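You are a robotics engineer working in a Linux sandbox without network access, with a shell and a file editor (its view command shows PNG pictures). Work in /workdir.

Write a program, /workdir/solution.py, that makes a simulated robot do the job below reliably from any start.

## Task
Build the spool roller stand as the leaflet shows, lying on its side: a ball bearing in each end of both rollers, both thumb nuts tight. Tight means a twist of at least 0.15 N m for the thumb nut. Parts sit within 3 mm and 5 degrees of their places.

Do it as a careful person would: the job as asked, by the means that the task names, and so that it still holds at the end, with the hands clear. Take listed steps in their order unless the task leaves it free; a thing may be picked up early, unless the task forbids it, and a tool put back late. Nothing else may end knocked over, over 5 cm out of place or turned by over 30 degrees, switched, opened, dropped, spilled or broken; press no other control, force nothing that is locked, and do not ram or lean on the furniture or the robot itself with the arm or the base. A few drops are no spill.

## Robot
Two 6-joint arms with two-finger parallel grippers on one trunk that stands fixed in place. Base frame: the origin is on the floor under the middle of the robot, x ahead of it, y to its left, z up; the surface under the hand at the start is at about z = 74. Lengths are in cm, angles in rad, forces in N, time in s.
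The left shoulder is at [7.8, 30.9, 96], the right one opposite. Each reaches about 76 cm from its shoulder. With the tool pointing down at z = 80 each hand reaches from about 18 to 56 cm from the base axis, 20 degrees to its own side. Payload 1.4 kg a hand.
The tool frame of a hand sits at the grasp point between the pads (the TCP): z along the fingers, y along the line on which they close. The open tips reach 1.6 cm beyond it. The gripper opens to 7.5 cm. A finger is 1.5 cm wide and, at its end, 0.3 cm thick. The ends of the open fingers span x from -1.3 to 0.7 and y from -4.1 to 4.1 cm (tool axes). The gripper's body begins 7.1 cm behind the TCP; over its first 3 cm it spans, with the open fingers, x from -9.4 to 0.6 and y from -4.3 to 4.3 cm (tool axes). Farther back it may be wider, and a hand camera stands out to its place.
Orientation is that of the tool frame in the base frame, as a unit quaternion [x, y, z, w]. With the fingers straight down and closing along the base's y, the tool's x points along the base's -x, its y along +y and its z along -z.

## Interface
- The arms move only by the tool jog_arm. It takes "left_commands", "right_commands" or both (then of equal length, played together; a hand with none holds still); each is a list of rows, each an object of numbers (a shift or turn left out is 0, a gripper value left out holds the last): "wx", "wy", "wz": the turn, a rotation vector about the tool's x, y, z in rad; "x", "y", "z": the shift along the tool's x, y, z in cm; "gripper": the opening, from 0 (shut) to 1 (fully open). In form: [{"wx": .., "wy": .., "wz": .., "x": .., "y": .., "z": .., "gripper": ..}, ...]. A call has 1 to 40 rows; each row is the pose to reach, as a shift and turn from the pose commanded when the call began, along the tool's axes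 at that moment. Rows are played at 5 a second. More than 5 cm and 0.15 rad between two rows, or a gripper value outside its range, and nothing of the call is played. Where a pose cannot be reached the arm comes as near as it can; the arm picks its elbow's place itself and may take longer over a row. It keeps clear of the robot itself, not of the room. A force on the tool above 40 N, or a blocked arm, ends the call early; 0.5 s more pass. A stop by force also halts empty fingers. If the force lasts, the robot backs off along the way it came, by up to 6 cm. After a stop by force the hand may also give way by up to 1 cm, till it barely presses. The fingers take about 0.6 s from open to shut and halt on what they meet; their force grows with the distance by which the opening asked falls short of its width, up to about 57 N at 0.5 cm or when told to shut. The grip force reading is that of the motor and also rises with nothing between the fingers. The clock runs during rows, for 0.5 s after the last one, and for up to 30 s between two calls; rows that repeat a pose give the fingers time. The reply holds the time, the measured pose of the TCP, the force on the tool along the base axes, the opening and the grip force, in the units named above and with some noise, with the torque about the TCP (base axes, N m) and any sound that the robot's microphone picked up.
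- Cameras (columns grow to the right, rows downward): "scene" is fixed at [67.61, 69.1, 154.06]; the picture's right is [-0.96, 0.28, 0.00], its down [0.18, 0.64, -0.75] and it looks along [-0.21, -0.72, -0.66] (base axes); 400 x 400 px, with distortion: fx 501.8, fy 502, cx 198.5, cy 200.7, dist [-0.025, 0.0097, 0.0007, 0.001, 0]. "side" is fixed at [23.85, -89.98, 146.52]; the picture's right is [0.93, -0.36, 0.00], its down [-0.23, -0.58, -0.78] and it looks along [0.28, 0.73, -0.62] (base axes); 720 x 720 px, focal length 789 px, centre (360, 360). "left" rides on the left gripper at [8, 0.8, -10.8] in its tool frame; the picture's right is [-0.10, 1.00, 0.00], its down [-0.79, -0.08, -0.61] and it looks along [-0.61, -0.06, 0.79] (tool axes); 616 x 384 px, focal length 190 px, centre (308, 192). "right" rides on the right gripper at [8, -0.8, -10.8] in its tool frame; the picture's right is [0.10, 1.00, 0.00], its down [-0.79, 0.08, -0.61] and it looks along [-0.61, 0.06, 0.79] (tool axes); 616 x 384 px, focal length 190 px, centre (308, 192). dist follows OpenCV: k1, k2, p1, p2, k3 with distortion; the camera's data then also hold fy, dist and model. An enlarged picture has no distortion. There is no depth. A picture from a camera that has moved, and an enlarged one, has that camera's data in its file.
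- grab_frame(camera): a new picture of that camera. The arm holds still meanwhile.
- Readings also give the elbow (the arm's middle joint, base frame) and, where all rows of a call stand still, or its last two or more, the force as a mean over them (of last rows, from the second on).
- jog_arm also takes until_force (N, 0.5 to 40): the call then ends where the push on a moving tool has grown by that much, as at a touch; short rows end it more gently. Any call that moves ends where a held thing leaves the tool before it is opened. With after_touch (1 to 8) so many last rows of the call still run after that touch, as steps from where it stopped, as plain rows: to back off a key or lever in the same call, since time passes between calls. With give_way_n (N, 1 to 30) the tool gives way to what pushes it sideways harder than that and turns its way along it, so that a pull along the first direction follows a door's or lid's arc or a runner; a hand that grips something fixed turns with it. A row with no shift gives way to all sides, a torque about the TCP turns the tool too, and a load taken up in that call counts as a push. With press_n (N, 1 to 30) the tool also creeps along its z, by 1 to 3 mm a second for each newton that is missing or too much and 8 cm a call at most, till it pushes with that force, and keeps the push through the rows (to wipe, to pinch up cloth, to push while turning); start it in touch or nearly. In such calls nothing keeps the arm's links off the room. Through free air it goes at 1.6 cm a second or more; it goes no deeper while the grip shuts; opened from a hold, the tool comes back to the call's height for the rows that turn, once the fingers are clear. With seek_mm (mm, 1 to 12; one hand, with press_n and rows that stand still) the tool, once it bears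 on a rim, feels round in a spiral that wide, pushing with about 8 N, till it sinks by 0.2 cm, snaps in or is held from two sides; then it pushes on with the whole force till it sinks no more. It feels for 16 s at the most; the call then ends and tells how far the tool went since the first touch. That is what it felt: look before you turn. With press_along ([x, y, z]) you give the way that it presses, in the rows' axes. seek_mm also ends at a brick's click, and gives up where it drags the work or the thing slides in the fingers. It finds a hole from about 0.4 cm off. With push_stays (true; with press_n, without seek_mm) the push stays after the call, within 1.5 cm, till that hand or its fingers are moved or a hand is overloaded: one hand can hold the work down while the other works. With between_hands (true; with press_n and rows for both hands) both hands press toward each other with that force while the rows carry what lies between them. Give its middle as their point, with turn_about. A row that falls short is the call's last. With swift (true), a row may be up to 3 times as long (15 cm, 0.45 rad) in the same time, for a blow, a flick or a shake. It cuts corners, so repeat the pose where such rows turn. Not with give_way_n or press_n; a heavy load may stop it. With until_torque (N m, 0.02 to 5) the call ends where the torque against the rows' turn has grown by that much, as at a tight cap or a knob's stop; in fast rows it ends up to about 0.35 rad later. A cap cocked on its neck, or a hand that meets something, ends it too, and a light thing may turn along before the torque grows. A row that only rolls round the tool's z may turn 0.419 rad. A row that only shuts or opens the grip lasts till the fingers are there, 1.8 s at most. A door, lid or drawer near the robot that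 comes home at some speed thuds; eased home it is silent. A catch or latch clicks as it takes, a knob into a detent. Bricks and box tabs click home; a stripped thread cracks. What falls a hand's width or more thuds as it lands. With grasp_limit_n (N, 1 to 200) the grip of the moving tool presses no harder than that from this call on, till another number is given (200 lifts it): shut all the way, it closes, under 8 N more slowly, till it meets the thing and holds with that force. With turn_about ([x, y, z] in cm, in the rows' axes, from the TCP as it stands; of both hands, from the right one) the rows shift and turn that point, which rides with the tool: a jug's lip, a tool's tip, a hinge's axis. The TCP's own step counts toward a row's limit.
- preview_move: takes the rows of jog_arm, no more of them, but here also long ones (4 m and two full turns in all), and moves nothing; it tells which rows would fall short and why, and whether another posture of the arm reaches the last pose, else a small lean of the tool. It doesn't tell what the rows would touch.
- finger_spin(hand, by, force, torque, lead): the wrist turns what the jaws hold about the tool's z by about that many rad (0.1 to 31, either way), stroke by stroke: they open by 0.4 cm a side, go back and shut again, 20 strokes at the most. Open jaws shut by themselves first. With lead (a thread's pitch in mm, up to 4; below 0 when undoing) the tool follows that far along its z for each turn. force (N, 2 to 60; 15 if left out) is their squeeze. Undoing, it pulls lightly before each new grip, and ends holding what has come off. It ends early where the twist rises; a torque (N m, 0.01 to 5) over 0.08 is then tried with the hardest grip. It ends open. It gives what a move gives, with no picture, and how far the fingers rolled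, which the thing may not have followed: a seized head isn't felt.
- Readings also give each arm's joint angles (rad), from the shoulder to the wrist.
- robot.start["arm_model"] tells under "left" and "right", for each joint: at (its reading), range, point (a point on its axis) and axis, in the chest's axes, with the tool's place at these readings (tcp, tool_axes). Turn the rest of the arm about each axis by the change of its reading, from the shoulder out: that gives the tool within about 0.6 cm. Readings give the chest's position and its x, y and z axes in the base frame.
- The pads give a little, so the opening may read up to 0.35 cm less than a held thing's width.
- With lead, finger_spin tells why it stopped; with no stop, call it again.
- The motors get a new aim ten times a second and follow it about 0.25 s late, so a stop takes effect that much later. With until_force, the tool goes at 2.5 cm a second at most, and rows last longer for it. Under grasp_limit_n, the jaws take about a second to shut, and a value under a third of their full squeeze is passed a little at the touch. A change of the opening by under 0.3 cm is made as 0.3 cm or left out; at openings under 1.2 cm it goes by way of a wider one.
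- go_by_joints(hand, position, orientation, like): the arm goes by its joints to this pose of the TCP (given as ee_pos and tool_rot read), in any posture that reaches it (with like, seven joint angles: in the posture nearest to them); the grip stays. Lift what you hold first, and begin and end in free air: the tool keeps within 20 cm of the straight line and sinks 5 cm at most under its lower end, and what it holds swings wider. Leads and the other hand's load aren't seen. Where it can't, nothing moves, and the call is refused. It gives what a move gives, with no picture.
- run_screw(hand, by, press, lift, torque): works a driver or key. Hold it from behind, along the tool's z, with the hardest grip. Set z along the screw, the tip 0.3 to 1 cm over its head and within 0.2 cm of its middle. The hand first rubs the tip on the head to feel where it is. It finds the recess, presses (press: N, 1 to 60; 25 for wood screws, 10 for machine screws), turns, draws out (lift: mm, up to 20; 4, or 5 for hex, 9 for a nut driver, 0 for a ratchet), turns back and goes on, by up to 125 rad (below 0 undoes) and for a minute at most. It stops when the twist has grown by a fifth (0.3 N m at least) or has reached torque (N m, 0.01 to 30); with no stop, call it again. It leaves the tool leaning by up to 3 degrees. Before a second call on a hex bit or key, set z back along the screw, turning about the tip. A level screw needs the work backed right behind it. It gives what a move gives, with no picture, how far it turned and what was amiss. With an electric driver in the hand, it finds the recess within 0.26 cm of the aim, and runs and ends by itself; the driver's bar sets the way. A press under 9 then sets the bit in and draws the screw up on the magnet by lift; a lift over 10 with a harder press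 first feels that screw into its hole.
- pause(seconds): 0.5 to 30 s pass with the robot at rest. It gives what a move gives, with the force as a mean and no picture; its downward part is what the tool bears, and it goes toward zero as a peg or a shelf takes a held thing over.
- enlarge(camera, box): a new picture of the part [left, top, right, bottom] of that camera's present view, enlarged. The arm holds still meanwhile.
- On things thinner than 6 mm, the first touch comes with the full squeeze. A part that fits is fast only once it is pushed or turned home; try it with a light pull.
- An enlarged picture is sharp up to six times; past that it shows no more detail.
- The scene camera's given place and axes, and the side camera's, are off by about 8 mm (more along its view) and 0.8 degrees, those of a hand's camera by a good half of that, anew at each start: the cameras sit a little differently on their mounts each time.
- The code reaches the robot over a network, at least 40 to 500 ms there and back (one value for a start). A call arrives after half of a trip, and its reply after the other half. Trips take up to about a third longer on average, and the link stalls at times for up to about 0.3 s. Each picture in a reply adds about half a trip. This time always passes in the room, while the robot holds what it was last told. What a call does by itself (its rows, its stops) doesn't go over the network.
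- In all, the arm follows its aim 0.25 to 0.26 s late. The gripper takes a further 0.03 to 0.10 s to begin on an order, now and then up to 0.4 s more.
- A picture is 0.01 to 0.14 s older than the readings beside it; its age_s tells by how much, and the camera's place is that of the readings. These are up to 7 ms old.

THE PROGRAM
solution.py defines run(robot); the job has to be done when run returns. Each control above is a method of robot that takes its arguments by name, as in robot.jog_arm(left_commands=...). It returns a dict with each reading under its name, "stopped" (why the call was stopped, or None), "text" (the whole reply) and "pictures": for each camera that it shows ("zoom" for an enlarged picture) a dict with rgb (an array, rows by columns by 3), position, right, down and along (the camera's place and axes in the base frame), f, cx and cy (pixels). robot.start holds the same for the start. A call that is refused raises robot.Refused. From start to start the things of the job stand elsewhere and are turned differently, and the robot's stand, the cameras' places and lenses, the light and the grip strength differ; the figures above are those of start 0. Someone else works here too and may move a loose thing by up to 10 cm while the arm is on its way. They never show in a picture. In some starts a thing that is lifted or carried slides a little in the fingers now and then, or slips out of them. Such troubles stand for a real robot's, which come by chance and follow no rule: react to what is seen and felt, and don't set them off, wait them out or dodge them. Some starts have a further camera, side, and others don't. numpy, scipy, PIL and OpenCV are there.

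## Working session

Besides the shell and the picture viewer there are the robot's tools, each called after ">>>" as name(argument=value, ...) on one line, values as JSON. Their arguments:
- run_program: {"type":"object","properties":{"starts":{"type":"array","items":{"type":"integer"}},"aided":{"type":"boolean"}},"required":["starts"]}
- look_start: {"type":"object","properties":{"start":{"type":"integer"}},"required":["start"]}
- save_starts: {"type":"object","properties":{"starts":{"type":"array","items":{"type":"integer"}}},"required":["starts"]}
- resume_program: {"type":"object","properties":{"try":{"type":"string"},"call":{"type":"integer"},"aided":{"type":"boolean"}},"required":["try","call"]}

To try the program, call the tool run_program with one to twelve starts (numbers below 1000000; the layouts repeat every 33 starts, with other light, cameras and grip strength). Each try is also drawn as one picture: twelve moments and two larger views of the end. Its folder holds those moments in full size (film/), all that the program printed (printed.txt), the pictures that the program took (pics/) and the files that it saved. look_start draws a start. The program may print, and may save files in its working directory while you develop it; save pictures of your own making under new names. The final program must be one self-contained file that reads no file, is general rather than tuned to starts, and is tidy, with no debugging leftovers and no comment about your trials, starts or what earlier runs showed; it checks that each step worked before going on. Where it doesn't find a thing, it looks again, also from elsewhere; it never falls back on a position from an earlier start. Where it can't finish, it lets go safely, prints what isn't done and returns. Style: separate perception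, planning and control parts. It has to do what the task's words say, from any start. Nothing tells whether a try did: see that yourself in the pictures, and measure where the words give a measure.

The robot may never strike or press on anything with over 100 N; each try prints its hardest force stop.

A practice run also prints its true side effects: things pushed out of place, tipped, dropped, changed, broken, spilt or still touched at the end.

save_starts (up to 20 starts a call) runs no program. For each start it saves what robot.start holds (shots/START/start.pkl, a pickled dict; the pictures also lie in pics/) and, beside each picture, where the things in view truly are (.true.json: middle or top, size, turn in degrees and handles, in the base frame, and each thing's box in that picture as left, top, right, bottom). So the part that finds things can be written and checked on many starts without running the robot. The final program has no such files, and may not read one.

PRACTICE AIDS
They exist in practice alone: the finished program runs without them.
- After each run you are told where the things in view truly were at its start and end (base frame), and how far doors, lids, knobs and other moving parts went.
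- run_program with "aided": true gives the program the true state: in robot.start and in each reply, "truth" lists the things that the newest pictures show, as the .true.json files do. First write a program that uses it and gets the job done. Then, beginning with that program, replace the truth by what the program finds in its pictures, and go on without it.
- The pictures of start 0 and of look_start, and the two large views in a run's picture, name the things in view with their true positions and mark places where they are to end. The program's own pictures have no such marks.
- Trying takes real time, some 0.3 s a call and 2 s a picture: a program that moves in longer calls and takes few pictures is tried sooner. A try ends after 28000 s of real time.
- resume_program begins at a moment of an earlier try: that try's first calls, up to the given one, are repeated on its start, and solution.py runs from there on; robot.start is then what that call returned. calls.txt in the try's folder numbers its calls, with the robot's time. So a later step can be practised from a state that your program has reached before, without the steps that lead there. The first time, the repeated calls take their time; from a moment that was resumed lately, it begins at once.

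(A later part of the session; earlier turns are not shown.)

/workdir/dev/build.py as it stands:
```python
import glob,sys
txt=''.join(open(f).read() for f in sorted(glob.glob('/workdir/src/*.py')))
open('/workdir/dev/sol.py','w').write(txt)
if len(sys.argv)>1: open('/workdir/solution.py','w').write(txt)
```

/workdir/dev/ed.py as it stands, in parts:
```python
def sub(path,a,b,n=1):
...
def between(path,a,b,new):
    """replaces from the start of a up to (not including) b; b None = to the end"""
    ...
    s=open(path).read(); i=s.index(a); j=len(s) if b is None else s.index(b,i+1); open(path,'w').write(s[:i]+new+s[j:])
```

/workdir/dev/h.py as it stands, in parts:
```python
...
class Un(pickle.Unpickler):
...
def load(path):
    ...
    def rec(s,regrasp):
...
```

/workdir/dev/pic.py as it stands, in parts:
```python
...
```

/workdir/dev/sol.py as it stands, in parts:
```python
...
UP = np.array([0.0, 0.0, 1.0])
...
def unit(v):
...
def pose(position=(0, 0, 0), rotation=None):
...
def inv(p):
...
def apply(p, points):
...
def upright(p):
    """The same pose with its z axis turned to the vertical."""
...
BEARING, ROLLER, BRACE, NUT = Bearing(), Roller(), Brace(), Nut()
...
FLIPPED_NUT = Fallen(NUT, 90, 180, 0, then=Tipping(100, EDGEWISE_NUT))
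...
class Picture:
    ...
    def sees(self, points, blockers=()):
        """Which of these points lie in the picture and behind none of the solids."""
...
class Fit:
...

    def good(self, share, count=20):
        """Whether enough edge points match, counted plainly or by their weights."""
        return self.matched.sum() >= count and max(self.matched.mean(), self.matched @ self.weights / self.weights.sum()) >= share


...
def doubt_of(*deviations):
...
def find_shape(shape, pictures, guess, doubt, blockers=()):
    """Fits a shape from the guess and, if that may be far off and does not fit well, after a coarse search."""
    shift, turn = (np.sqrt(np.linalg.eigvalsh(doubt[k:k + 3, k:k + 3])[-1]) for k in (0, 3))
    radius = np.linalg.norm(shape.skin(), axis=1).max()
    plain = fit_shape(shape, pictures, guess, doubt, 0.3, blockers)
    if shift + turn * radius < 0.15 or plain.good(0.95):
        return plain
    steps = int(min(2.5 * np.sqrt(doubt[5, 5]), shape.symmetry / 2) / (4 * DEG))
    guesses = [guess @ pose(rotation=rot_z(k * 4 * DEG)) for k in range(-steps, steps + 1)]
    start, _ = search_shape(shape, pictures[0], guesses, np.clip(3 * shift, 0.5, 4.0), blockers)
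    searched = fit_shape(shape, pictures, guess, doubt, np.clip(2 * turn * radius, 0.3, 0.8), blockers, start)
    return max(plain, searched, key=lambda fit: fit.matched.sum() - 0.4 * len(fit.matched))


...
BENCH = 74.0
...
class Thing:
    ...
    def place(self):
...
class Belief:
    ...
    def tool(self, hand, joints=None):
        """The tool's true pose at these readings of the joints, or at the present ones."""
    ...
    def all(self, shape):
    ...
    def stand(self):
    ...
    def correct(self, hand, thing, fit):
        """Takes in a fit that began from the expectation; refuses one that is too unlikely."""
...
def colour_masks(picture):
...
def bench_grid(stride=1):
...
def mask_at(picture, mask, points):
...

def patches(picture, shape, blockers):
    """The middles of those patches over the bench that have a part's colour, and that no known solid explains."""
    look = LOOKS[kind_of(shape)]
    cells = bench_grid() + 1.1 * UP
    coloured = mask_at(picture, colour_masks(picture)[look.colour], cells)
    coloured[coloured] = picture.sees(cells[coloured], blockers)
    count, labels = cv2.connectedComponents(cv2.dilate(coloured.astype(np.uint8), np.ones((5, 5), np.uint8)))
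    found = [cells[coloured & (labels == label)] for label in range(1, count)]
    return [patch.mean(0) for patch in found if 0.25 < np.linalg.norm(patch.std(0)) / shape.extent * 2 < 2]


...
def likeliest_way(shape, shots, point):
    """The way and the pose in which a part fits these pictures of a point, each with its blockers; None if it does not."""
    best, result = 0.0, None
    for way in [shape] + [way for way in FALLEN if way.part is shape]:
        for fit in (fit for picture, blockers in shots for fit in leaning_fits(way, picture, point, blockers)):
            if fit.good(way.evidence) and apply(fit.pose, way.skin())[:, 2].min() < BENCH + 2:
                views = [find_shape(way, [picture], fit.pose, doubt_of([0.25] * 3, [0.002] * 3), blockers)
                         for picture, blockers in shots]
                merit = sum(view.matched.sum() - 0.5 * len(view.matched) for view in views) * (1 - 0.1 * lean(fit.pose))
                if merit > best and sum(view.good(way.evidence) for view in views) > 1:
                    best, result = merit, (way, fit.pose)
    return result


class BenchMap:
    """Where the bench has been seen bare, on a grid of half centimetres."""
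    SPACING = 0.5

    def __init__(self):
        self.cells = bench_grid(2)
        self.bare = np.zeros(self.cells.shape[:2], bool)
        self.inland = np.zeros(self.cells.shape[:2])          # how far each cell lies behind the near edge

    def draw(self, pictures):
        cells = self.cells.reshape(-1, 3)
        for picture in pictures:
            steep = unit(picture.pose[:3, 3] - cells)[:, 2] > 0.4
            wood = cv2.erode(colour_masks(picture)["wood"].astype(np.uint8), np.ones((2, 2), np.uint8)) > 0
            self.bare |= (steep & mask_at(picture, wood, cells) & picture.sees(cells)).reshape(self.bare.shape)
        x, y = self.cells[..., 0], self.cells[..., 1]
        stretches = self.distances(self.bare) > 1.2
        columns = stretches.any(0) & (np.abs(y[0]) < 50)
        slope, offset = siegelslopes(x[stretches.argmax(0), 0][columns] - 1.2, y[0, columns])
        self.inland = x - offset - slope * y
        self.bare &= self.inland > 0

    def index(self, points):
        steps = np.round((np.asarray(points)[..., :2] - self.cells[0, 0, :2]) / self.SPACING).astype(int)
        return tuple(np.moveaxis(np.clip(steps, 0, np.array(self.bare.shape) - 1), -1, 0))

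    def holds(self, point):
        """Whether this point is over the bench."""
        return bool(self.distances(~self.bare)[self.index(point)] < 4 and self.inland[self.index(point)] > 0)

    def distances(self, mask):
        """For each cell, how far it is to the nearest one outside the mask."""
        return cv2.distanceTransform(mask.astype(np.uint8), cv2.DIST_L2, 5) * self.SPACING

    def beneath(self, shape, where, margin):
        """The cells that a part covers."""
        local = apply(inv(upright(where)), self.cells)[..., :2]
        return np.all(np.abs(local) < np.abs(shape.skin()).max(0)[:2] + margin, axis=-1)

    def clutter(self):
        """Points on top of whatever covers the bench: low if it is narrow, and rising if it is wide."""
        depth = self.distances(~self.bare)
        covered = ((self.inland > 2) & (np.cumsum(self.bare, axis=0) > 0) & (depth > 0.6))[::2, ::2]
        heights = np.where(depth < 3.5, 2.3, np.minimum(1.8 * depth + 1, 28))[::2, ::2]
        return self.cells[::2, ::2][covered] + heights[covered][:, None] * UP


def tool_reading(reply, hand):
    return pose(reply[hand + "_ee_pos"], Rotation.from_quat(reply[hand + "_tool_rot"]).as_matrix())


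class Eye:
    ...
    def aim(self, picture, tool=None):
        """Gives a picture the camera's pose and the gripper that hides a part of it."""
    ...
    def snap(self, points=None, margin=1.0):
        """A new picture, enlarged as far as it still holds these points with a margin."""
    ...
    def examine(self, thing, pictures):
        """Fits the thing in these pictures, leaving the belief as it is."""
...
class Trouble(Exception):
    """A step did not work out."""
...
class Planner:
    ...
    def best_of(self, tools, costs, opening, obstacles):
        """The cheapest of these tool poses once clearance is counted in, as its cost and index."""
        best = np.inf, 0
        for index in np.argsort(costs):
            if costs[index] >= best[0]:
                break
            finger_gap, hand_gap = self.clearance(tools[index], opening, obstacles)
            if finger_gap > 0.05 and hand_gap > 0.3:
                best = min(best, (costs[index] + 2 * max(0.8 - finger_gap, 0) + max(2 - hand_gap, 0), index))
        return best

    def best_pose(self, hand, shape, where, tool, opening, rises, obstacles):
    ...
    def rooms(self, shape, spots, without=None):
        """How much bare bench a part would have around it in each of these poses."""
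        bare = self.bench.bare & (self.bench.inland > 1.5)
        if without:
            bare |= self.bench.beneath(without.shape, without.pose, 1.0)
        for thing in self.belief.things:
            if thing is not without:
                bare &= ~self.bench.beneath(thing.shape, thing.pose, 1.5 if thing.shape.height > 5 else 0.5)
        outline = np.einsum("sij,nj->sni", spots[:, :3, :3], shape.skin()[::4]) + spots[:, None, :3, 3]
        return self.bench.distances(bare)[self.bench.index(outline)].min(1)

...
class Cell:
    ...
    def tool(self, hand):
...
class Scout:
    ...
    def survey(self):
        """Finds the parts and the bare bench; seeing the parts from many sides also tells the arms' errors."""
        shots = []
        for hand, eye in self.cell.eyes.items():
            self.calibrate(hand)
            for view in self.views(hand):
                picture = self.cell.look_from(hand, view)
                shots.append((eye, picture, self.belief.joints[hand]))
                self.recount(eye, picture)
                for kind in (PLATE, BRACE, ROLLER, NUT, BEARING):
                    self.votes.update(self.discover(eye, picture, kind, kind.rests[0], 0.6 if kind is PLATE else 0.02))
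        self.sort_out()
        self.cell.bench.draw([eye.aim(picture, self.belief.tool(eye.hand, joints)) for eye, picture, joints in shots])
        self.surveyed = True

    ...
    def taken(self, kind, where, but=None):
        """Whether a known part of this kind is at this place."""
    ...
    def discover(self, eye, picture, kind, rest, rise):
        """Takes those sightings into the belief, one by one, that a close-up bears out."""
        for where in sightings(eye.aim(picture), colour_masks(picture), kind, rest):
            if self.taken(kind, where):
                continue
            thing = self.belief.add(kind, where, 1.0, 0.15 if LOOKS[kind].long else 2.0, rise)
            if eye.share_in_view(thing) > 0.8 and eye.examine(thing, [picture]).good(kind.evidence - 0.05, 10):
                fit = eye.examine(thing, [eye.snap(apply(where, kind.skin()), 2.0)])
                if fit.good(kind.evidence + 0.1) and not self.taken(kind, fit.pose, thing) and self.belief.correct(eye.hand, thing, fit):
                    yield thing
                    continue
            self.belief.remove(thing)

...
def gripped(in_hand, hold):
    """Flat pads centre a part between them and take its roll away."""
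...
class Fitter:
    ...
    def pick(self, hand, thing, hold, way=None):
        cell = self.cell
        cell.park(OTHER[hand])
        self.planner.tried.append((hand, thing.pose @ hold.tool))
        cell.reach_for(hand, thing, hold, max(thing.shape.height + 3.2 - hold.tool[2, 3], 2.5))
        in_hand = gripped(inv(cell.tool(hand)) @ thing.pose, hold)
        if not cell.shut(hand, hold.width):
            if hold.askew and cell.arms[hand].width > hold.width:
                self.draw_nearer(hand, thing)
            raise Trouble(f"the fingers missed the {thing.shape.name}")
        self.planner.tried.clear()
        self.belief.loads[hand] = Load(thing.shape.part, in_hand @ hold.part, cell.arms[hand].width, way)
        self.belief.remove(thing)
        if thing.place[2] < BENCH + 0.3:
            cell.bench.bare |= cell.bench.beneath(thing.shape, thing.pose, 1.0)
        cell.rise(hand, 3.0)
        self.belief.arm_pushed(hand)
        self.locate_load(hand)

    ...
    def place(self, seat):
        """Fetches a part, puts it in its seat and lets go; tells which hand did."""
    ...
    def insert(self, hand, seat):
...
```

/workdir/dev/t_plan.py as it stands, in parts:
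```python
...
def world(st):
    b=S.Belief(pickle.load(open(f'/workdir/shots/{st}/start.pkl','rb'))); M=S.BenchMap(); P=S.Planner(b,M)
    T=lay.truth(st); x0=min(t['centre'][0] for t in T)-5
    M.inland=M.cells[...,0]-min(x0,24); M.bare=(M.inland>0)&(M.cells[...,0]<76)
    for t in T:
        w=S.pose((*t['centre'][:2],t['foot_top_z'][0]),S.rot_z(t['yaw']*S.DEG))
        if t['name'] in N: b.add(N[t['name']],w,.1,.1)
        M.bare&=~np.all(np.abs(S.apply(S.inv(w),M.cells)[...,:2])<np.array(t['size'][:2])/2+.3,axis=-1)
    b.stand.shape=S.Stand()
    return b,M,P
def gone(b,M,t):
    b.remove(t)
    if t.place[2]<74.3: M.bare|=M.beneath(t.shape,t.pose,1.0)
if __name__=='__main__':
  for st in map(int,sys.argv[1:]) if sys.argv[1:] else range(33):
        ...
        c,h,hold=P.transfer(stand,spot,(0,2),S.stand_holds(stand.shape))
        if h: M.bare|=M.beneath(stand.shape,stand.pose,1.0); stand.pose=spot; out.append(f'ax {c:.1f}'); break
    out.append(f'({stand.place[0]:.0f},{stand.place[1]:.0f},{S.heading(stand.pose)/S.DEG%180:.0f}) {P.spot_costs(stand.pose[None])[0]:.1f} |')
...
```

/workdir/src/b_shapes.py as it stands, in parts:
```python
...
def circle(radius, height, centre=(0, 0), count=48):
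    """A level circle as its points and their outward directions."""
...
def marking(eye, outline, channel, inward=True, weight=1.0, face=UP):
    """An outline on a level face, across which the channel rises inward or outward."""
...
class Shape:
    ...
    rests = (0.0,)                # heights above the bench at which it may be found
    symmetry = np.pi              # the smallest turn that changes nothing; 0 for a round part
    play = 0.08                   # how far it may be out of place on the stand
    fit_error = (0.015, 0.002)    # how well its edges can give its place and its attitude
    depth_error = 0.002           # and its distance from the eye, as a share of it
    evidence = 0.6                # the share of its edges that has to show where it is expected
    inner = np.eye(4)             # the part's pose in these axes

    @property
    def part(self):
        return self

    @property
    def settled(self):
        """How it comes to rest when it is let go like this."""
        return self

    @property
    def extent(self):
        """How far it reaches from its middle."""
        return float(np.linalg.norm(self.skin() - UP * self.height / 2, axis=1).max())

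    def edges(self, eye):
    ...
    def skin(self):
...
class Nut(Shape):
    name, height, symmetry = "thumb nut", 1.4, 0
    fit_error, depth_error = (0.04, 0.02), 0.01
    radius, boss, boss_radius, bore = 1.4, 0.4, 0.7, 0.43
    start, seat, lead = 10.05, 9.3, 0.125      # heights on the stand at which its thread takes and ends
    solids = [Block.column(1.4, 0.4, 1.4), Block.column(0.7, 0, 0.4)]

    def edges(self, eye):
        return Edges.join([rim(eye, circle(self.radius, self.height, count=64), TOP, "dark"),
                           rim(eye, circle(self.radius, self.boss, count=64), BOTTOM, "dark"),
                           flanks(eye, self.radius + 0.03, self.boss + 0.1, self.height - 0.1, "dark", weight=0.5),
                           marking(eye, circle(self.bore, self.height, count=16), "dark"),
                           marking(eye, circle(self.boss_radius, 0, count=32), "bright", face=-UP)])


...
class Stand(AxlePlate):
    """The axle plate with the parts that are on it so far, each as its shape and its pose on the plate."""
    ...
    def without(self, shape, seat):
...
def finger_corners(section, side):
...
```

```bash
cd /workdir && cat > /tmp/e4.py <<'EOF'
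import sys; sys.path.insert(0,'/workdir/dev')
from ed import sub, between
sub('b_s','1.4, 0.4, 0.7, 0.43','1.4, 0.4, 0.75, 0.43')
sub('b_s','''                           marking(eye, circle(self.boss_radius, 0, count=32), "bright", face=-UP)])''','''                           marking(eye, circle(self.boss_radius, 0, count=32), "bright", face=-UP)])''')
sub('c_','''    def good(self, share, count=20):''','''    @property
    def merit(self):
        return self.matched.sum() - 0.4 * len(self.matched)

    def good(self, share, count=20):''')
sub('c_','key=lambda fit: fit.matched.sum() - 0.4 * len(fit.matched))','key=lambda fit: fit.merit)')
sub('e_','sum(view.matched.sum() - 0.5 * len(view.matched) for view in views)','sum(view.merit for view in views)')
sub('g_','''    @property
    def twist(self):''','''    @property
    def support(self):
        """The force with which something holds the tool up."""
        return float(self.reply[self.hand + "_force"][2])

    @property
    def twist(self):''')
sub('j_','''        in_hand = gripped(inv(cell.tool(hand)) @ thing.pose, hold)
''','''        if cell.arms[hand].support > 7:
            raise Trouble(f"a finger has come down on something beside the {thing.shape.name}")
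        in_hand = gripped(inv(cell.tool(hand)) @ thing.pose, hold)
''')
sub('j_','''        if thing.place[2] < BENCH + 0.3:
            cell.bench.bare |= cell.bench.beneath(thing.shape, thing.pose, 1.0)
''','')
between('e_','class BenchMap:','def tool_reading','''class BenchMap:
    """Where nothing but the parts is on the bench, on a grid of half centimetres."""
    SPACING = 0.5

    def __init__(self):
        self.cells = bench_grid(2)
        self.bare = np.zeros(self.cells.shape[:2], bool)
        self.inland = np.zeros(self.cells.shape[:2])          # how far each cell lies behind the near edge
        self.room = np.zeros(self.cells.shape[:2])            # how far from the nearest covered cell; below 0 if covered

    def draw(self, pictures, things):
        cells = self.cells.reshape(-1, 3)
        for picture in pictures:
            steep = unit(picture.pose[:3, 3] - cells)[:, 2] > 0.4
            wood = cv2.erode(colour_masks(picture)["wood"].astype(np.uint8), np.ones((2, 2), np.uint8)) > 0
            self.bare |= (steep & mask_at(picture, wood, cells) & picture.sees(cells)).reshape(self.bare.shape)
        for thing in things:
            if thing.place[2] < BENCH + 0.3:
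                self.bare |= self.beneath(thing, 1.0)
        x, y = self.cells[..., 0], self.cells[..., 1]
        stretches = self.distances(self.bare) > 1.2
        columns = stretches.any(0) & (np.abs(y[0]) < 50)
        slope, offset = siegelslopes(x[stretches.argmax(0), 0][columns] - 1.2, y[0, columns])
        self.inland = x - offset - slope * y
        self.bare &= self.inland > 0
        self.room = self.distances(self.bare) - self.distances(~self.bare)

    def index(self, points):
        steps = np.round((np.asarray(points)[..., :2] - self.cells[0, 0, :2]) / self.SPACING).astype(int)
        return tuple(np.moveaxis(np.clip(steps, 0, np.array(self.bare.shape) - 1), -1, 0))

    def holds(self, point):
        """Whether this point is over the bench."""
        return self.room[self.index(point)] > -4 and self.inland[self.index(point)] > 0

    def distances(self, mask):
        """For each cell, how far it is to the nearest one outside the mask."""
        return cv2.distanceTransform(mask.astype(np.uint8), cv2.DIST_L2, 5) * self.SPACING

    def beneath(self, thing, margin):
        """The cells that a part covers."""
        local = apply(inv(upright(thing.pose)), self.cells)[..., :2]
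        return np.all(np.abs(local) < np.abs(thing.shape.skin()).max(0)[:2] + margin, axis=-1)

    def clutter(self):
        """Points on top of whatever covers the bench: low if it is narrow, and rising if it is wide."""
        covered = ((self.inland > 2) & (np.cumsum(self.bare, axis=0) > 0) & (self.room < -0.6))[::2, ::2]
        heights = np.where(self.room > -3.5, 2.3, np.minimum(1 - 1.8 * self.room, 28))[::2, ::2]
        return self.cells[::2, ::2][covered] + heights[covered][:, None] * UP


''')
sub('i_','''        self.cell.bench.draw([eye.aim(picture, self.belief.tool(eye.hand, joints)) for eye, picture, joints in shots])
''','''        pictures = [eye.aim(picture, self.belief.tool(eye.hand, joints)) for eye, picture, joints in shots]
        self.cell.bench.draw(pictures, self.belief.things)
''')
sub('f_','''        if without:
            bare |= self.bench.beneath(without.shape, without.pose, 1.0)
''','')
sub('f_','~self.bench.beneath(thing.shape, thing.pose, 1.5 if','~self.bench.beneath(thing, 1.5 if')
sub('f_','''                best = min(best, (costs[index] + 2 * max(0.8 - finger_gap, 0) + max(2 - hand_gap, 0), index))
        return best
''','''                tight = 2 * max(0.8 - finger_gap, 0) + max(2 - hand_gap, 0) + self.stub_cost(tools[index], opening)
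                best = min(best, (costs[index] + tight, index))
        return best

    def stub_cost(self, tool, opening):
        """The cost of fingertips that come down to the bench where it is not bare."""
        tips = apply(tool, [corner for side in (-1, 1) for corner in finger_corners((1.6, -0.7, 0.6, opening / 2 + 0.3), side)])
        tips = tips[1::2]
        room = self.bench.room[self.bench.index(tips[tips[:, 2] < BENCH + 0.8])]
        return 3 * np.clip(0.9 - room.min(initial=9.0), 0, 2.5)
''')
sub('f_','''        tips = apply(tool, [corner for side in (-1, 1) for corner in finger_corners((1.6, -0.7, 0.6, opening / 2 + 0.3), side)])
        tips = tips[1::2]
''','''        tips = apply(tool, [(x, side * (opening / 2 + 0.2), 1.6) for x in (-0.7, 0.6) for side in (-1, 1)])
''')
sub('i_','''                fit = eye.examine(thing, [eye.snap(apply(where, kind.skin()), 2.0)])
                if fit.good(kind.evidence + 0.1) and not self.taken(kind, fit.pose, thing) and self.belief.correct(eye.hand, thing, fit):
''','''                close_up = eye.snap(apply(where, kind.skin()), 2.0)
                fit = eye.examine(thing, [close_up])
                sure = fit.good(kind.evidence + 0.1) and not (kind is NUT and shows_boss(close_up, fit))
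                if sure and not self.taken(kind, fit.pose, thing) and self.belief.correct(eye.hand, thing, fit):
''')
sub('e_','''def patches(picture''','''def shows_boss(picture, fit):
    """Whether a nut that has been fitted as upright is in truth flipped; its outline is much the same."""
    return find_shape(FLIPPED_NUT, [picture], fit.pose, doubt_of([0.25] * 3, [0.002] * 3)).merit > fit.merit


def patches(picture''')
sub('/workdir/dev/t_plan.py',"        M.bare&=~np.all(","        if t['name'] not in N: M.bare&=~np.all(")
sub('/workdir/dev/t_plan.py',"    b.stand.shape=S.Stand()\n","    b.stand.shape=S.Stand(); M.room=M.distances(M.bare)-M.distances(~M.bare)\n")
sub('/workdir/dev/t_plan.py',"    if t.place[2]<74.3: M.bare|=M.beneath(t.shape,t.pose,1.0)\n","")
sub('/workdir/dev/t_plan.py',"M.bare|=M.beneath(stand.shape,stand.pose,1.0); ","")
sub('/workdir/dev/rec.py',"F.gap=0\n","""F.gap=0; M=c.bench
    if not hasattr(M,'room'):
        for t in b.things:
            if t.place[2]<74.3 and t is not b.stand: M.bare|=M.beneath(t,1.0)
        M.room=M.distances(M.bare)-M.distances(~M.bare)
""")
EOF
python3 /tmp/e4.py && python3 dev/build.py && cd dev && python3 t_odd.py ../runs/038_start26/f/odd202.pkl ../runs/038_start26/f/odd208.pkl ../runs/038_start26/f/odd227.pkl; cat > /tmp/q.py <<'EOF'
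import sys; sys.path.insert(0,'/workdir/dev')
import h as H, sol as S, numpy as np, cv2
ims=[]
for s in (26,10):
    job,_=H.load(f'/workdir/runs/036_start{s}/ck_01.pkl'); M=job.cell.bench; b=job.belief
    im=np.dstack([M.bare*200]*3).astype(np.uint8)
    for t in b.things: im[M.beneath(t,0),2]=255
    ims.append(cv2.resize(im[::-1,::-1][20:,30:-30],None,fx=4,fy=4,interpolation=cv2.INTER_NEAREST))
cv2.imwrite('/workdir/view/b.png',np.vstack(ims))
EOF
python3 /tmp/q.py
```

```text
NUT 93.5 ['78/86', '74/86', '71/86'] [ 34.35 -18.1   74.46] 3
NUT 87.8 ['73/86', '72/86', '72/86'] [ 34.33 -18.    74.45] 1
EDGEWISE_NUT -20.5 ['42/102', '27/102', '62/102'] [ 34.1  -17.89  74.99] 39
FLIPPED_NUT 138.0 ['97/102', '95/102', '99/102'] [ 34.31 -17.97  74.95] 0
FLIPPED_NUT 136.0 ['97/102', '96/102', '96/102'] [ 34.3  -17.99  74.94] 0
20.064220428466797
NUT 89.7 ['74/86', '73/86', '72/86'] [ 42.46 -21.85  74.45] 2
NUT 89.7 ['74/86', '73/86', '72/86'] [ 42.46 -21.85  74.45] 2
EDGEWISE_NUT -12.8 ['59/102', '39/102', '41/102'] [ 42.24 -21.88  74.91] 51
EDGEWISE_NUT -14.2 ['55/102', '41/102', '41/102'] [ 42.2  -21.88  74.96] 65
FLIPPED_NUT 138.0 ['97/102', '98/102', '96/102'] [ 42.45 -21.85  74.92] 0
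FLIPPED_NUT 137.0 ['96/102', '98/102', '96/102'] [ 42.45 -21.85  74.92] 0
25.47807812690735
BEARING 115.2 ['80/80', '80/80', '80/80'] [33.77  5.77 75.04] 23
BEARING 115.2 ['80/80', '80/80', '80/80'] [33.77  5.77 75.04] 23
EDGEWISE_BEARING -11.2 ['16/80', '14/80', '78/80'] [33.82  5.5  75.29] 38
EDGEWISE_BEARING -11.7 ['16/80', '15/80', '76/80'] [33.82  5.5  75.3 ] 58
7.009735345840454
```

View /workdir/view/b.png

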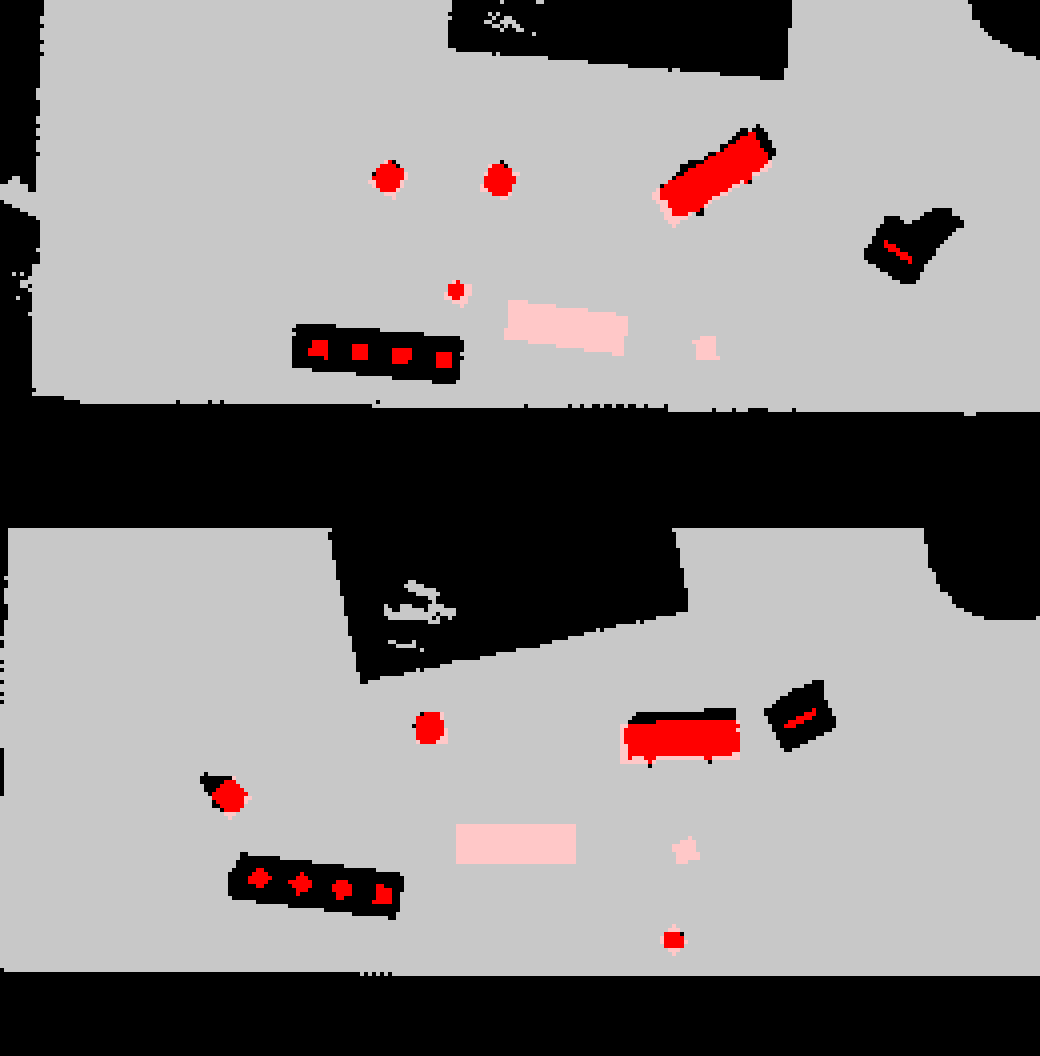

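>>> resume_program(try="036_start26", call=267, aided=true)

```text
start 26: the program ran to its end; ended at 1129 s after 139 calls; force stops 0; side effects: sr high1 is still touched; picture: runs/039_start26/film.png
truly, at the start (base frame, cm): axle plate middle [42.9, -14.8, 79.0], turned 97.0 degrees; ball bearing middle [34.5, 24.7, 75.9], turned -94.0 degrees; flanged roller middle [55.7, 2.5, 77.7], turned 71.0 degrees; ball bearing middle [33.7, 14.3, 75.9], turned -94.0 degrees; ball bearing middle [34.1, 19.5, 75.9], turned -94.0 degrees; flanged roller middle [55.8, 16.3, 77.7], turned -129.0 degrees; ball bearing middle [33.3, 9.2, 75.9], turned -94.0 degrees; cross brace middle [47.7, -47.3, 79.0], turned -122.0 degrees; side plate middle [56.4, -24.0, 75.6], turned -58.0 degrees; thumb nut middle [41.7, 7.4, 74.7], turned -65.0 degrees; thumb nut middle [34.5, -23.6, 74.7], turned 94.0 degrees; peg board middle [33.9, 16.9, 75.1], turned -94.0 degrees; plate rest middle [56.4, -24.0, 74.6], turned -58.0 degrees; brace holder middle [47.7, -47.3, 74.6], turned -122.0 degrees
truly, at the end (base frame, cm): axle plate middle [37.8, -6.1, 79.0], turned 83.0 degrees; ball bearing middle [34.6, 24.9, 75.9], turned -94.0 degrees; flanged roller middle [55.7, 2.5, 77.7], turned 71.0 degrees; ball bearing middle [33.8, 14.5, 75.9], turned -94.0 degrees; ball bearing middle [37.7, 18.7, 74.8], turned -121.0 degrees; flanged roller middle [55.4, 15.8, 77.7], turned 50.0 degrees; ball bearing middle [42.5, 37.8, 86.6], turned -37.0 degrees; cross brace middle [47.7, -47.3, 79.0], turned -122.0 degrees; side plate middle [56.7, -23.9, 75.6], turned -61.0 degrees; thumb nut middle [41.7, 7.4, 74.7], turned -65.0 degrees; thumb nut middle [45.3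, -25.7, 74.7], turned -18.0 degrees; peg board middle [34.0, 17.1, 75.1], turned -94.0 degrees; brace holder middle [47.7, -47.3, 74.6], turned -122.0 degrees; plate rest middle [56.5, -24.0, 74.6], turned -58.0 degrees
aside run run <module>
  RESULT not taken bearing the bearing cannot be put down as it is held
DONE
```

>>> resume_program(try="036_start17", call=319, aided=true)

```text
start 17: the program ran to its end; ended at 1240 s after 184 calls; force stops 0; side effects: none; picture: runs/040_start17/film.png
truly, at the start (base frame, cm): axle plate middle [46.8, 5.9, 79.0], turned 129.0 degrees; ball bearing middle [34.2, 33.3, 75.9], turned -96.0 degrees; flanged roller middle [42.7, 26.7, 77.7], turned -4.0 degrees; ball bearing middle [33.2, 23.0, 75.9], turned -96.0 degrees; ball bearing middle [33.7, 28.1, 75.9], turned -96.0 degrees; flanged roller middle [35.9, 43.4, 77.7], turned 59.0 degrees; ball bearing middle [32.7, 17.8, 75.9], turned -96.0 degrees; cross brace middle [38.1, -25.0, 79.0], turned -118.0 degrees; side plate middle [50.6, -13.6, 75.6], turned -84.0 degrees; thumb nut middle [38.9, -14.0, 74.7], turned 2.0 degrees; thumb nut middle [32.9, -12.7, 74.7], turned -172.0 degrees; peg board middle [33.4, 25.5, 75.1], turned -96.0 degrees; brace holder middle [38.1, -25.0, 74.6], turned -118.0 degrees; plate rest middle [50.6, -13.6, 74.6], turned -84.0 degrees
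truly, at the end (base frame, cm): axle plate middle [35.1, 2.6, 79.0], turned 91.0 degrees; ball bearing middle [34.2, 33.3, 75.9], turned -95.0 degrees; flanged roller middle [42.7, 26.7, 77.7], turned -4.0 degrees; ball bearing middle [33.3, 23.0, 75.9], turned -95.0 degrees; ball bearing middle [33.7, 28.1, 75.9], turned -95.0 degrees; flanged roller middle [54.0, 8.5, 77.7], turned -165.0 degrees; ball bearing middle [45.0, 15.5, 74.3], turned 106.0 degrees; cross brace middle [38.1, -25.0, 79.0], turned -118.0 degrees; side plate middle [50.6, -13.6, 75.6], turned -84.0 degrees; thumb nut middle [41.2, -15.3, 74.7], turned -69.0 degrees; thumb nut middle [32.9, -12.7, 74.7], turned -172.0 degrees; peg board middle [33.5, 25.5, 75.1], turned -95.0 degrees; leaflet middle [75.8, 12.6, 87.3], turned -79.0 degrees; brace holder middle [38.1, -25.0, 74.6], turned -118.0 degrees; plate rest middle [50.6, -13.6, 74.6], turned -84.0 degrees
04 15.03 74.23] d [ 0.01 -0.03  0.23] [ 0.19 -0.09 -0.  ] sd [0.38 0.43 0.31]
  RESULT down []
DONE
```

```bash
cd /workdir; for r in "39 26" "40 17"; do echo "== $r"; W=170 dev/lg $r | grep -vE "NEW|truth:|stand at|RECOVER" | head -70; done
```

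```text
== 39 26
[(1.2000000000000455, '/workdir/runs/036_start26/ck_04b.pkl'), (1.8000000000000682, '/workdir/runs/036_start25/ck_07b.pkl')]
STEP 1 thumb nut
  search [267] thumb nut [36.13 -11.24 86.31]
  ODD 201 thumb nut [33.81 -17.51 75.1] ('FLIPPED_NUT', array([34.28, -18.06, 74.94]), 0) 19s
  found thumb nut [34.32 -18.07 74.]
  pick FLIPPED_NUT-> [283] thumb nut left at [34.32 -18.07 74.] tilt -35 course 180 cost 0.5
  forget [290] thumb nut [34.35 -18.05 74.]
  TROUBLE [290] Missing the thumb nut is not where it was < locate reach_for pick relay
  search [298] thumb nut [34.35 -18.04 75.4]
  ODD 207 thumb nut [41.61 -21. 75.1] ('FLIPPED_NUT', array([42.46, -21.87, 74.89]), 0) 14s
  found thumb nut [42.51 -21.86 74.]
  pick FLIPPED_NUT-> [314] thumb nut right at [42.51 -21.86 74.] tilt -35 course -110 cost 0.5
   pick miss [-0.49 -0.62 0.37 0.16 0.1 0.68] F[-2.6, -0.7, 2.9] w4.59
   in hand [0.04 -0.01 14.73 -127.62 126.59 -0.24] F[1.2, -0.7, -2.1] w2.61
  set down [(array([35., -28.]), 0)]
   [325] jog_arm: heard: thud
   [325] jog_arm STOPPED: stopped in row 27 (right hand): the held thing left the tool; the commanded pose is now the measured one
  TROUBLE [325] Trouble the thumb nut has left the fingers < check_load send send follow arrive travel
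  search [333] thumb nut [34.81 -25.23 88.35]
  ODD 219 thumb nut [49.23 -22.8 75.1] ('NUT', array([49.11, -22.87, 75.12]), 29) 12s
  pick NUT-> [351] thumb nut right at [49.43 -22.64 74.46] tilt 39 course 34 cost 0.2
   pick miss [-1.12 -0.95 0.64 -0.26 -0.14 -0.05] F[0.3, 0.2, 1.3] w4.41
   in hand [-0.53 -2.57 0.64 -0.88 -0.7 -0.09] F[0.7, 0.8, -3.0] w2.64
  RESULT taken thumb nut [] 27.88444201751935
  set down [(array([44., -26.]), 0)]
  RESULT down []
STEP 1 bearing
  search [370] bearing [36.37 -3.15 86.8]
  ODD 236 bearing [34.5 5.75 75.1] ('BEARING', array([33.69, 5.83, 75.02]), 23) 13s
  pick BEARING-> [389] bearing left at [33.79 5.98 74.7] tilt 19 course -67 cost 1.9
   pick miss [-2.63 -0.31 3.85 -0.01 -0.28 0.19] F[-0.2, 0.2, 0.7] w3.81
   in hand [7.25 1.02 4.52 2.77 -13.76 0.09] F[0.5, -0.6, -2.6] w2.07
  RESULT taken bearing [] 36.392798351942886
  set down [(array([44., 16.]), 0)]
  TROUBLE [401] Trouble the bearing cannot be put down as it is held < best_goal set_down put_aside run run <module>
  RESULT not taken bearing the bearing cannot be put down as it is held
STEP 1 bearing
  RESULT taken bearing [] 33.531604817621535
  set down [(array([42., 38.]), 0)]
  TROUBLE [404] Trouble the bearing cannot be put down as it is held < best_goal set_down put_aside run run <module>
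  RESULT not taken bearing the bearing cannot be put down as it is held
DONE
== 40 17
[(0.2999999999999545, '/workdir/runs/036_start17/ck_04b.pkl'), (9.799999999999955, '/workdir/runs/036_start13/ck_05b.pkl')]
STEP 1 thumb nut
  search [319] thumb nut [38.12 -4.24 86.45]
  ODD 207 thumb nut [38.38 0.12 75.1] None 6s
  ODD 208 thumb nut [41.95 -1.45 75.1] None 7s
  ODD 209 thumb nut [43.11 -12.66 75.1] ('FLIPPED_NUT', array([43.77, -13.12, 75.]), 0) 14s
  found thumb nut [43.78 -13.17 74.]
  pick FLIPPED_NUT-> [355] thumb nut right at [43.78 -13.17 74.] tilt 40 course 30 cost 0.0
   pick miss [-0.67 0.22 0.27 0.3 -0.08 0.16] F[-0.8, 0.1, 1.5] w4.6
   in hand [0.38 -0.17 13.99 -155.58 -90.39 0.05] F[0.8, 0.4, -2.8] w2.65
  set down [(array([47., -30.]), 90)]
  pick EDGEWISE_NUT-> [375] thumb nut right at [46.92 -30.08 74.] tilt -25 course 89 cost 0.5
   pick miss [0.49 -1.12 -1.1 0.35 0.07 0.63] F[-0.6, 0.6, 0.4] w4.65
   in hand [-4.97 0.13 9.48 66.45 66.35 71.04] F[0.7, 0.1, -3.2] w2.62
  set down [(array([40., -16.]), 0)]
  pick NUT-> [395] thumb nut right at [38.16 -16.01 74.] tilt 0 course 15 cost 0.0
   pick miss [-0.8 0.77 -0.44 0.19 -0.23 -0.12] F[0.1, -0.3, 0.6] w4.42
   in hand [-1.39 -0.42 1.33 -0.38 0.54 -0.12] F[0.1, 0.2, -1.9] w2.67
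  RESULT taken thumb nut [] 0.9791318506010567
  set down [(array([40., -16.]), 0)]
  RESULT down []
STEP 1 bearing
  search [414] bearing [38.25 -4.33 86.52]
  ODD 247 bearing [42.02 -1.21 75.1] ('EDGEWISE_BEARING', array([42.22, -1.1 , 74.95]), 1) 5s
  found bearing [42.23 -1.15 74.]
  TROUBLE [430] Trouble no hand can take the bearing < relay fetch <lambda> attempt run run <module>
  pick -> [437] axle plate left at [38.39 0.91 74.01] tilt 10 course -51 cost 0.0
   pick miss [1.13 0.29 -0.86 -0.13 0.13 -0.31] F[0.0, 0.4, 1.7] w3.4
   in hand [-1.52 -1.37 0.65 0.17 0.24 -0.37] F[0.1, -0.5, -2.3] w0.69
  set down [(array([34., 2.]), 90)]
  pick EDGEWISE_BEARING-> [457] bearing left at [42.27 -1.14 74.] tilt 25 course 39 cost 0.0
   pick miss [-0.52 1.55 -1.06 -0.19 -0.29 -0.15] F[-0.3, 1.1, 0.9] w3.98
  TROUBLE [468] Slipped the bearing does not show in the fingers < locate_load pick relay fetch <lambda>
  set down [(array([45., 0.]), 0)]
   LAG [476] left True {'aloft': np.True_} [4. 15. -25. 41. 8. 6.] [2. 5. -4. 11. 8. 5.]
  pick BEARING-> [484] bearing left at [43.93 15.06 74.] tilt 20 course -15 cost 0.2
   pick miss [0.53 0.3 -0.35 -0.31 -0.05 -0.18] F[-0.4, 1.2, 1.6] w3.82
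   in hand [-0.07 0.08 0.55 0.58 -0.04 -0.28] F[0.6, 0.6, -1.6] w2.07
  RESULT taken bearing [] 0.4209791384710019
  set down [(array([44., 15.]), 0)]
  RESULT down []
DONE
```

```bash
cd /workdir && W=150 dev/lg 40 17 0 99 f | grep -v NEW | awk '/pick EDGEWISE_BEARING/,/RECOVER/' | head; W=150 dev/lg 39 26 0 99 f | grep -v NEW | awk '/pick BEARING/,/RESULT/' | head -12; python3 dev/pic.py 40 17 2 0.7 464 467 468 && cp view/a.png view/c.png && python3 dev/pic.py 39 26 2 0.7 396 399 && python3 -c "
import cv2,numpy as np; cv2.imwrite('view/a.png',np.vstack([cv2.imread('view/c.png'),cv2.imread('view/a.png')]))"
```

```text
  pick EDGEWISE_BEARING-> [457] bearing left at [42.27 -1.14 74.] tilt 25 course 39 cost 0.0
   fit 261 [459] side plate 215/215 at [49.5 -14.27 75.19] d [0.13 0.06 -0.01] [0.08 -0.1 0.03] sd [0.25 0.27 0.26]
   fit 262 [459] roller 174/192 at [53.41 8.05 73.83] d [0.22 0.13 -0.17] [0.04 -0.08 -0.06] sd [0.13 0.1 0.13]
   fit 263 [459] bearing 62/ 80 at [42.57 -1.35 73.8] d [0.1 -0.35 -0.2] [0.17 -0.23 0.06] sd [0.22 0.16 0.26]
   fit 264 [461] bearing 80/ 80 at [42.38 -1.43 73.96] d [-0.09 0.03 -0.03] [0.05 0.02 -0.23] sd [0.31 0.27 0.21]
   fit 265 [464] bearing 79/ 80 at [42.44 -1.38 73.96] d [0.04 0.02 -0.03] [0.02 0.03 0.13] sd [0.24 0.14 0.18]
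   pick miss [-0.52 1.55 -1.06 -0.19 -0.29 -0.15] F[-0.3, 1.1, 0.9] w3.98
   fit 266 [467] bearing 32/ 66 at [42.53 -1.32 77.69] d [-0.03 0.32 0.28] [-6.65 0.07 -0.] sd [0.04 0.3 0.3]
   fit 267 [468] bearing 36/ 66 at [42.44 -1.37 77.76] d [-0.03 0.4 0.38] [-5.59 0.27 -0.] sd [0.12 0.9 0.9]
  TROUBLE [468] Slipped the bearing does not show in the fingers < locate_load pick relay fetch <lambda>
  pick BEARING-> [389] bearing left at [33.79 5.98 74.7] tilt 19 course -67 cost 1.9
   fit 238 [391] thumb nut 86/ 86 at [41.21 7.45 73.91] d [-0.15 0.01 -0.07] [-0.02 -0.36 -0.] sd [0.29 0.23 0.29]
   fit 239 [391] bearing 80/ 80 at [33.84 5.93 74.38] d [-0.18 -0.02 -0.27] [0.11 -0.08 -0.02] sd [0.31 0.2 0.29]
   fit 240 [393] bearing 79/ 80 at [33.83 5.92 74.52] d [-0.1 -0.02 -0.01] [-0.04 -0.33 -0.] sd [0.35 0.27 0.24]
   fit 241 [396] bearing 46/ 80 at [33.51 6.21 74.71] d [0.35 0.23 0.07] [1.56 1.54 -0.07] sd [0.25 0.15 0.16]
   fit 242 [397] bearing 48/ 80 at [33.66 6.35 74.8] d [0.48 0.05 0.09] [0.91 0.27 0.05] sd [0.57 0.54 0.22]
   pick miss [-2.63 -0.31 3.85 -0.01 -0.28 0.19] F[-0.2, 0.2, 0.7] w3.81
   fit 243 [400] bearing 34/ 66 at [33.7 6.16 77.44] d [0.07 0.04 0.04] [-0.51 0.13 -0.] sd [0.3 0.09 0.3]
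   fit 244 [401] bearing 43/ 68 at [33.7 6.25 77.79] d [0.29 -0.02 0.33] [2.68 -13.49 -0.05] sd [0.89 0.26 0.91]
   in hand [7.25 1.02 4.52 2.77 -13.76 0.09] F[0.5, -0.6, -2.6] w2.07
  RESULT taken bearing [] 36.392798351942886
```

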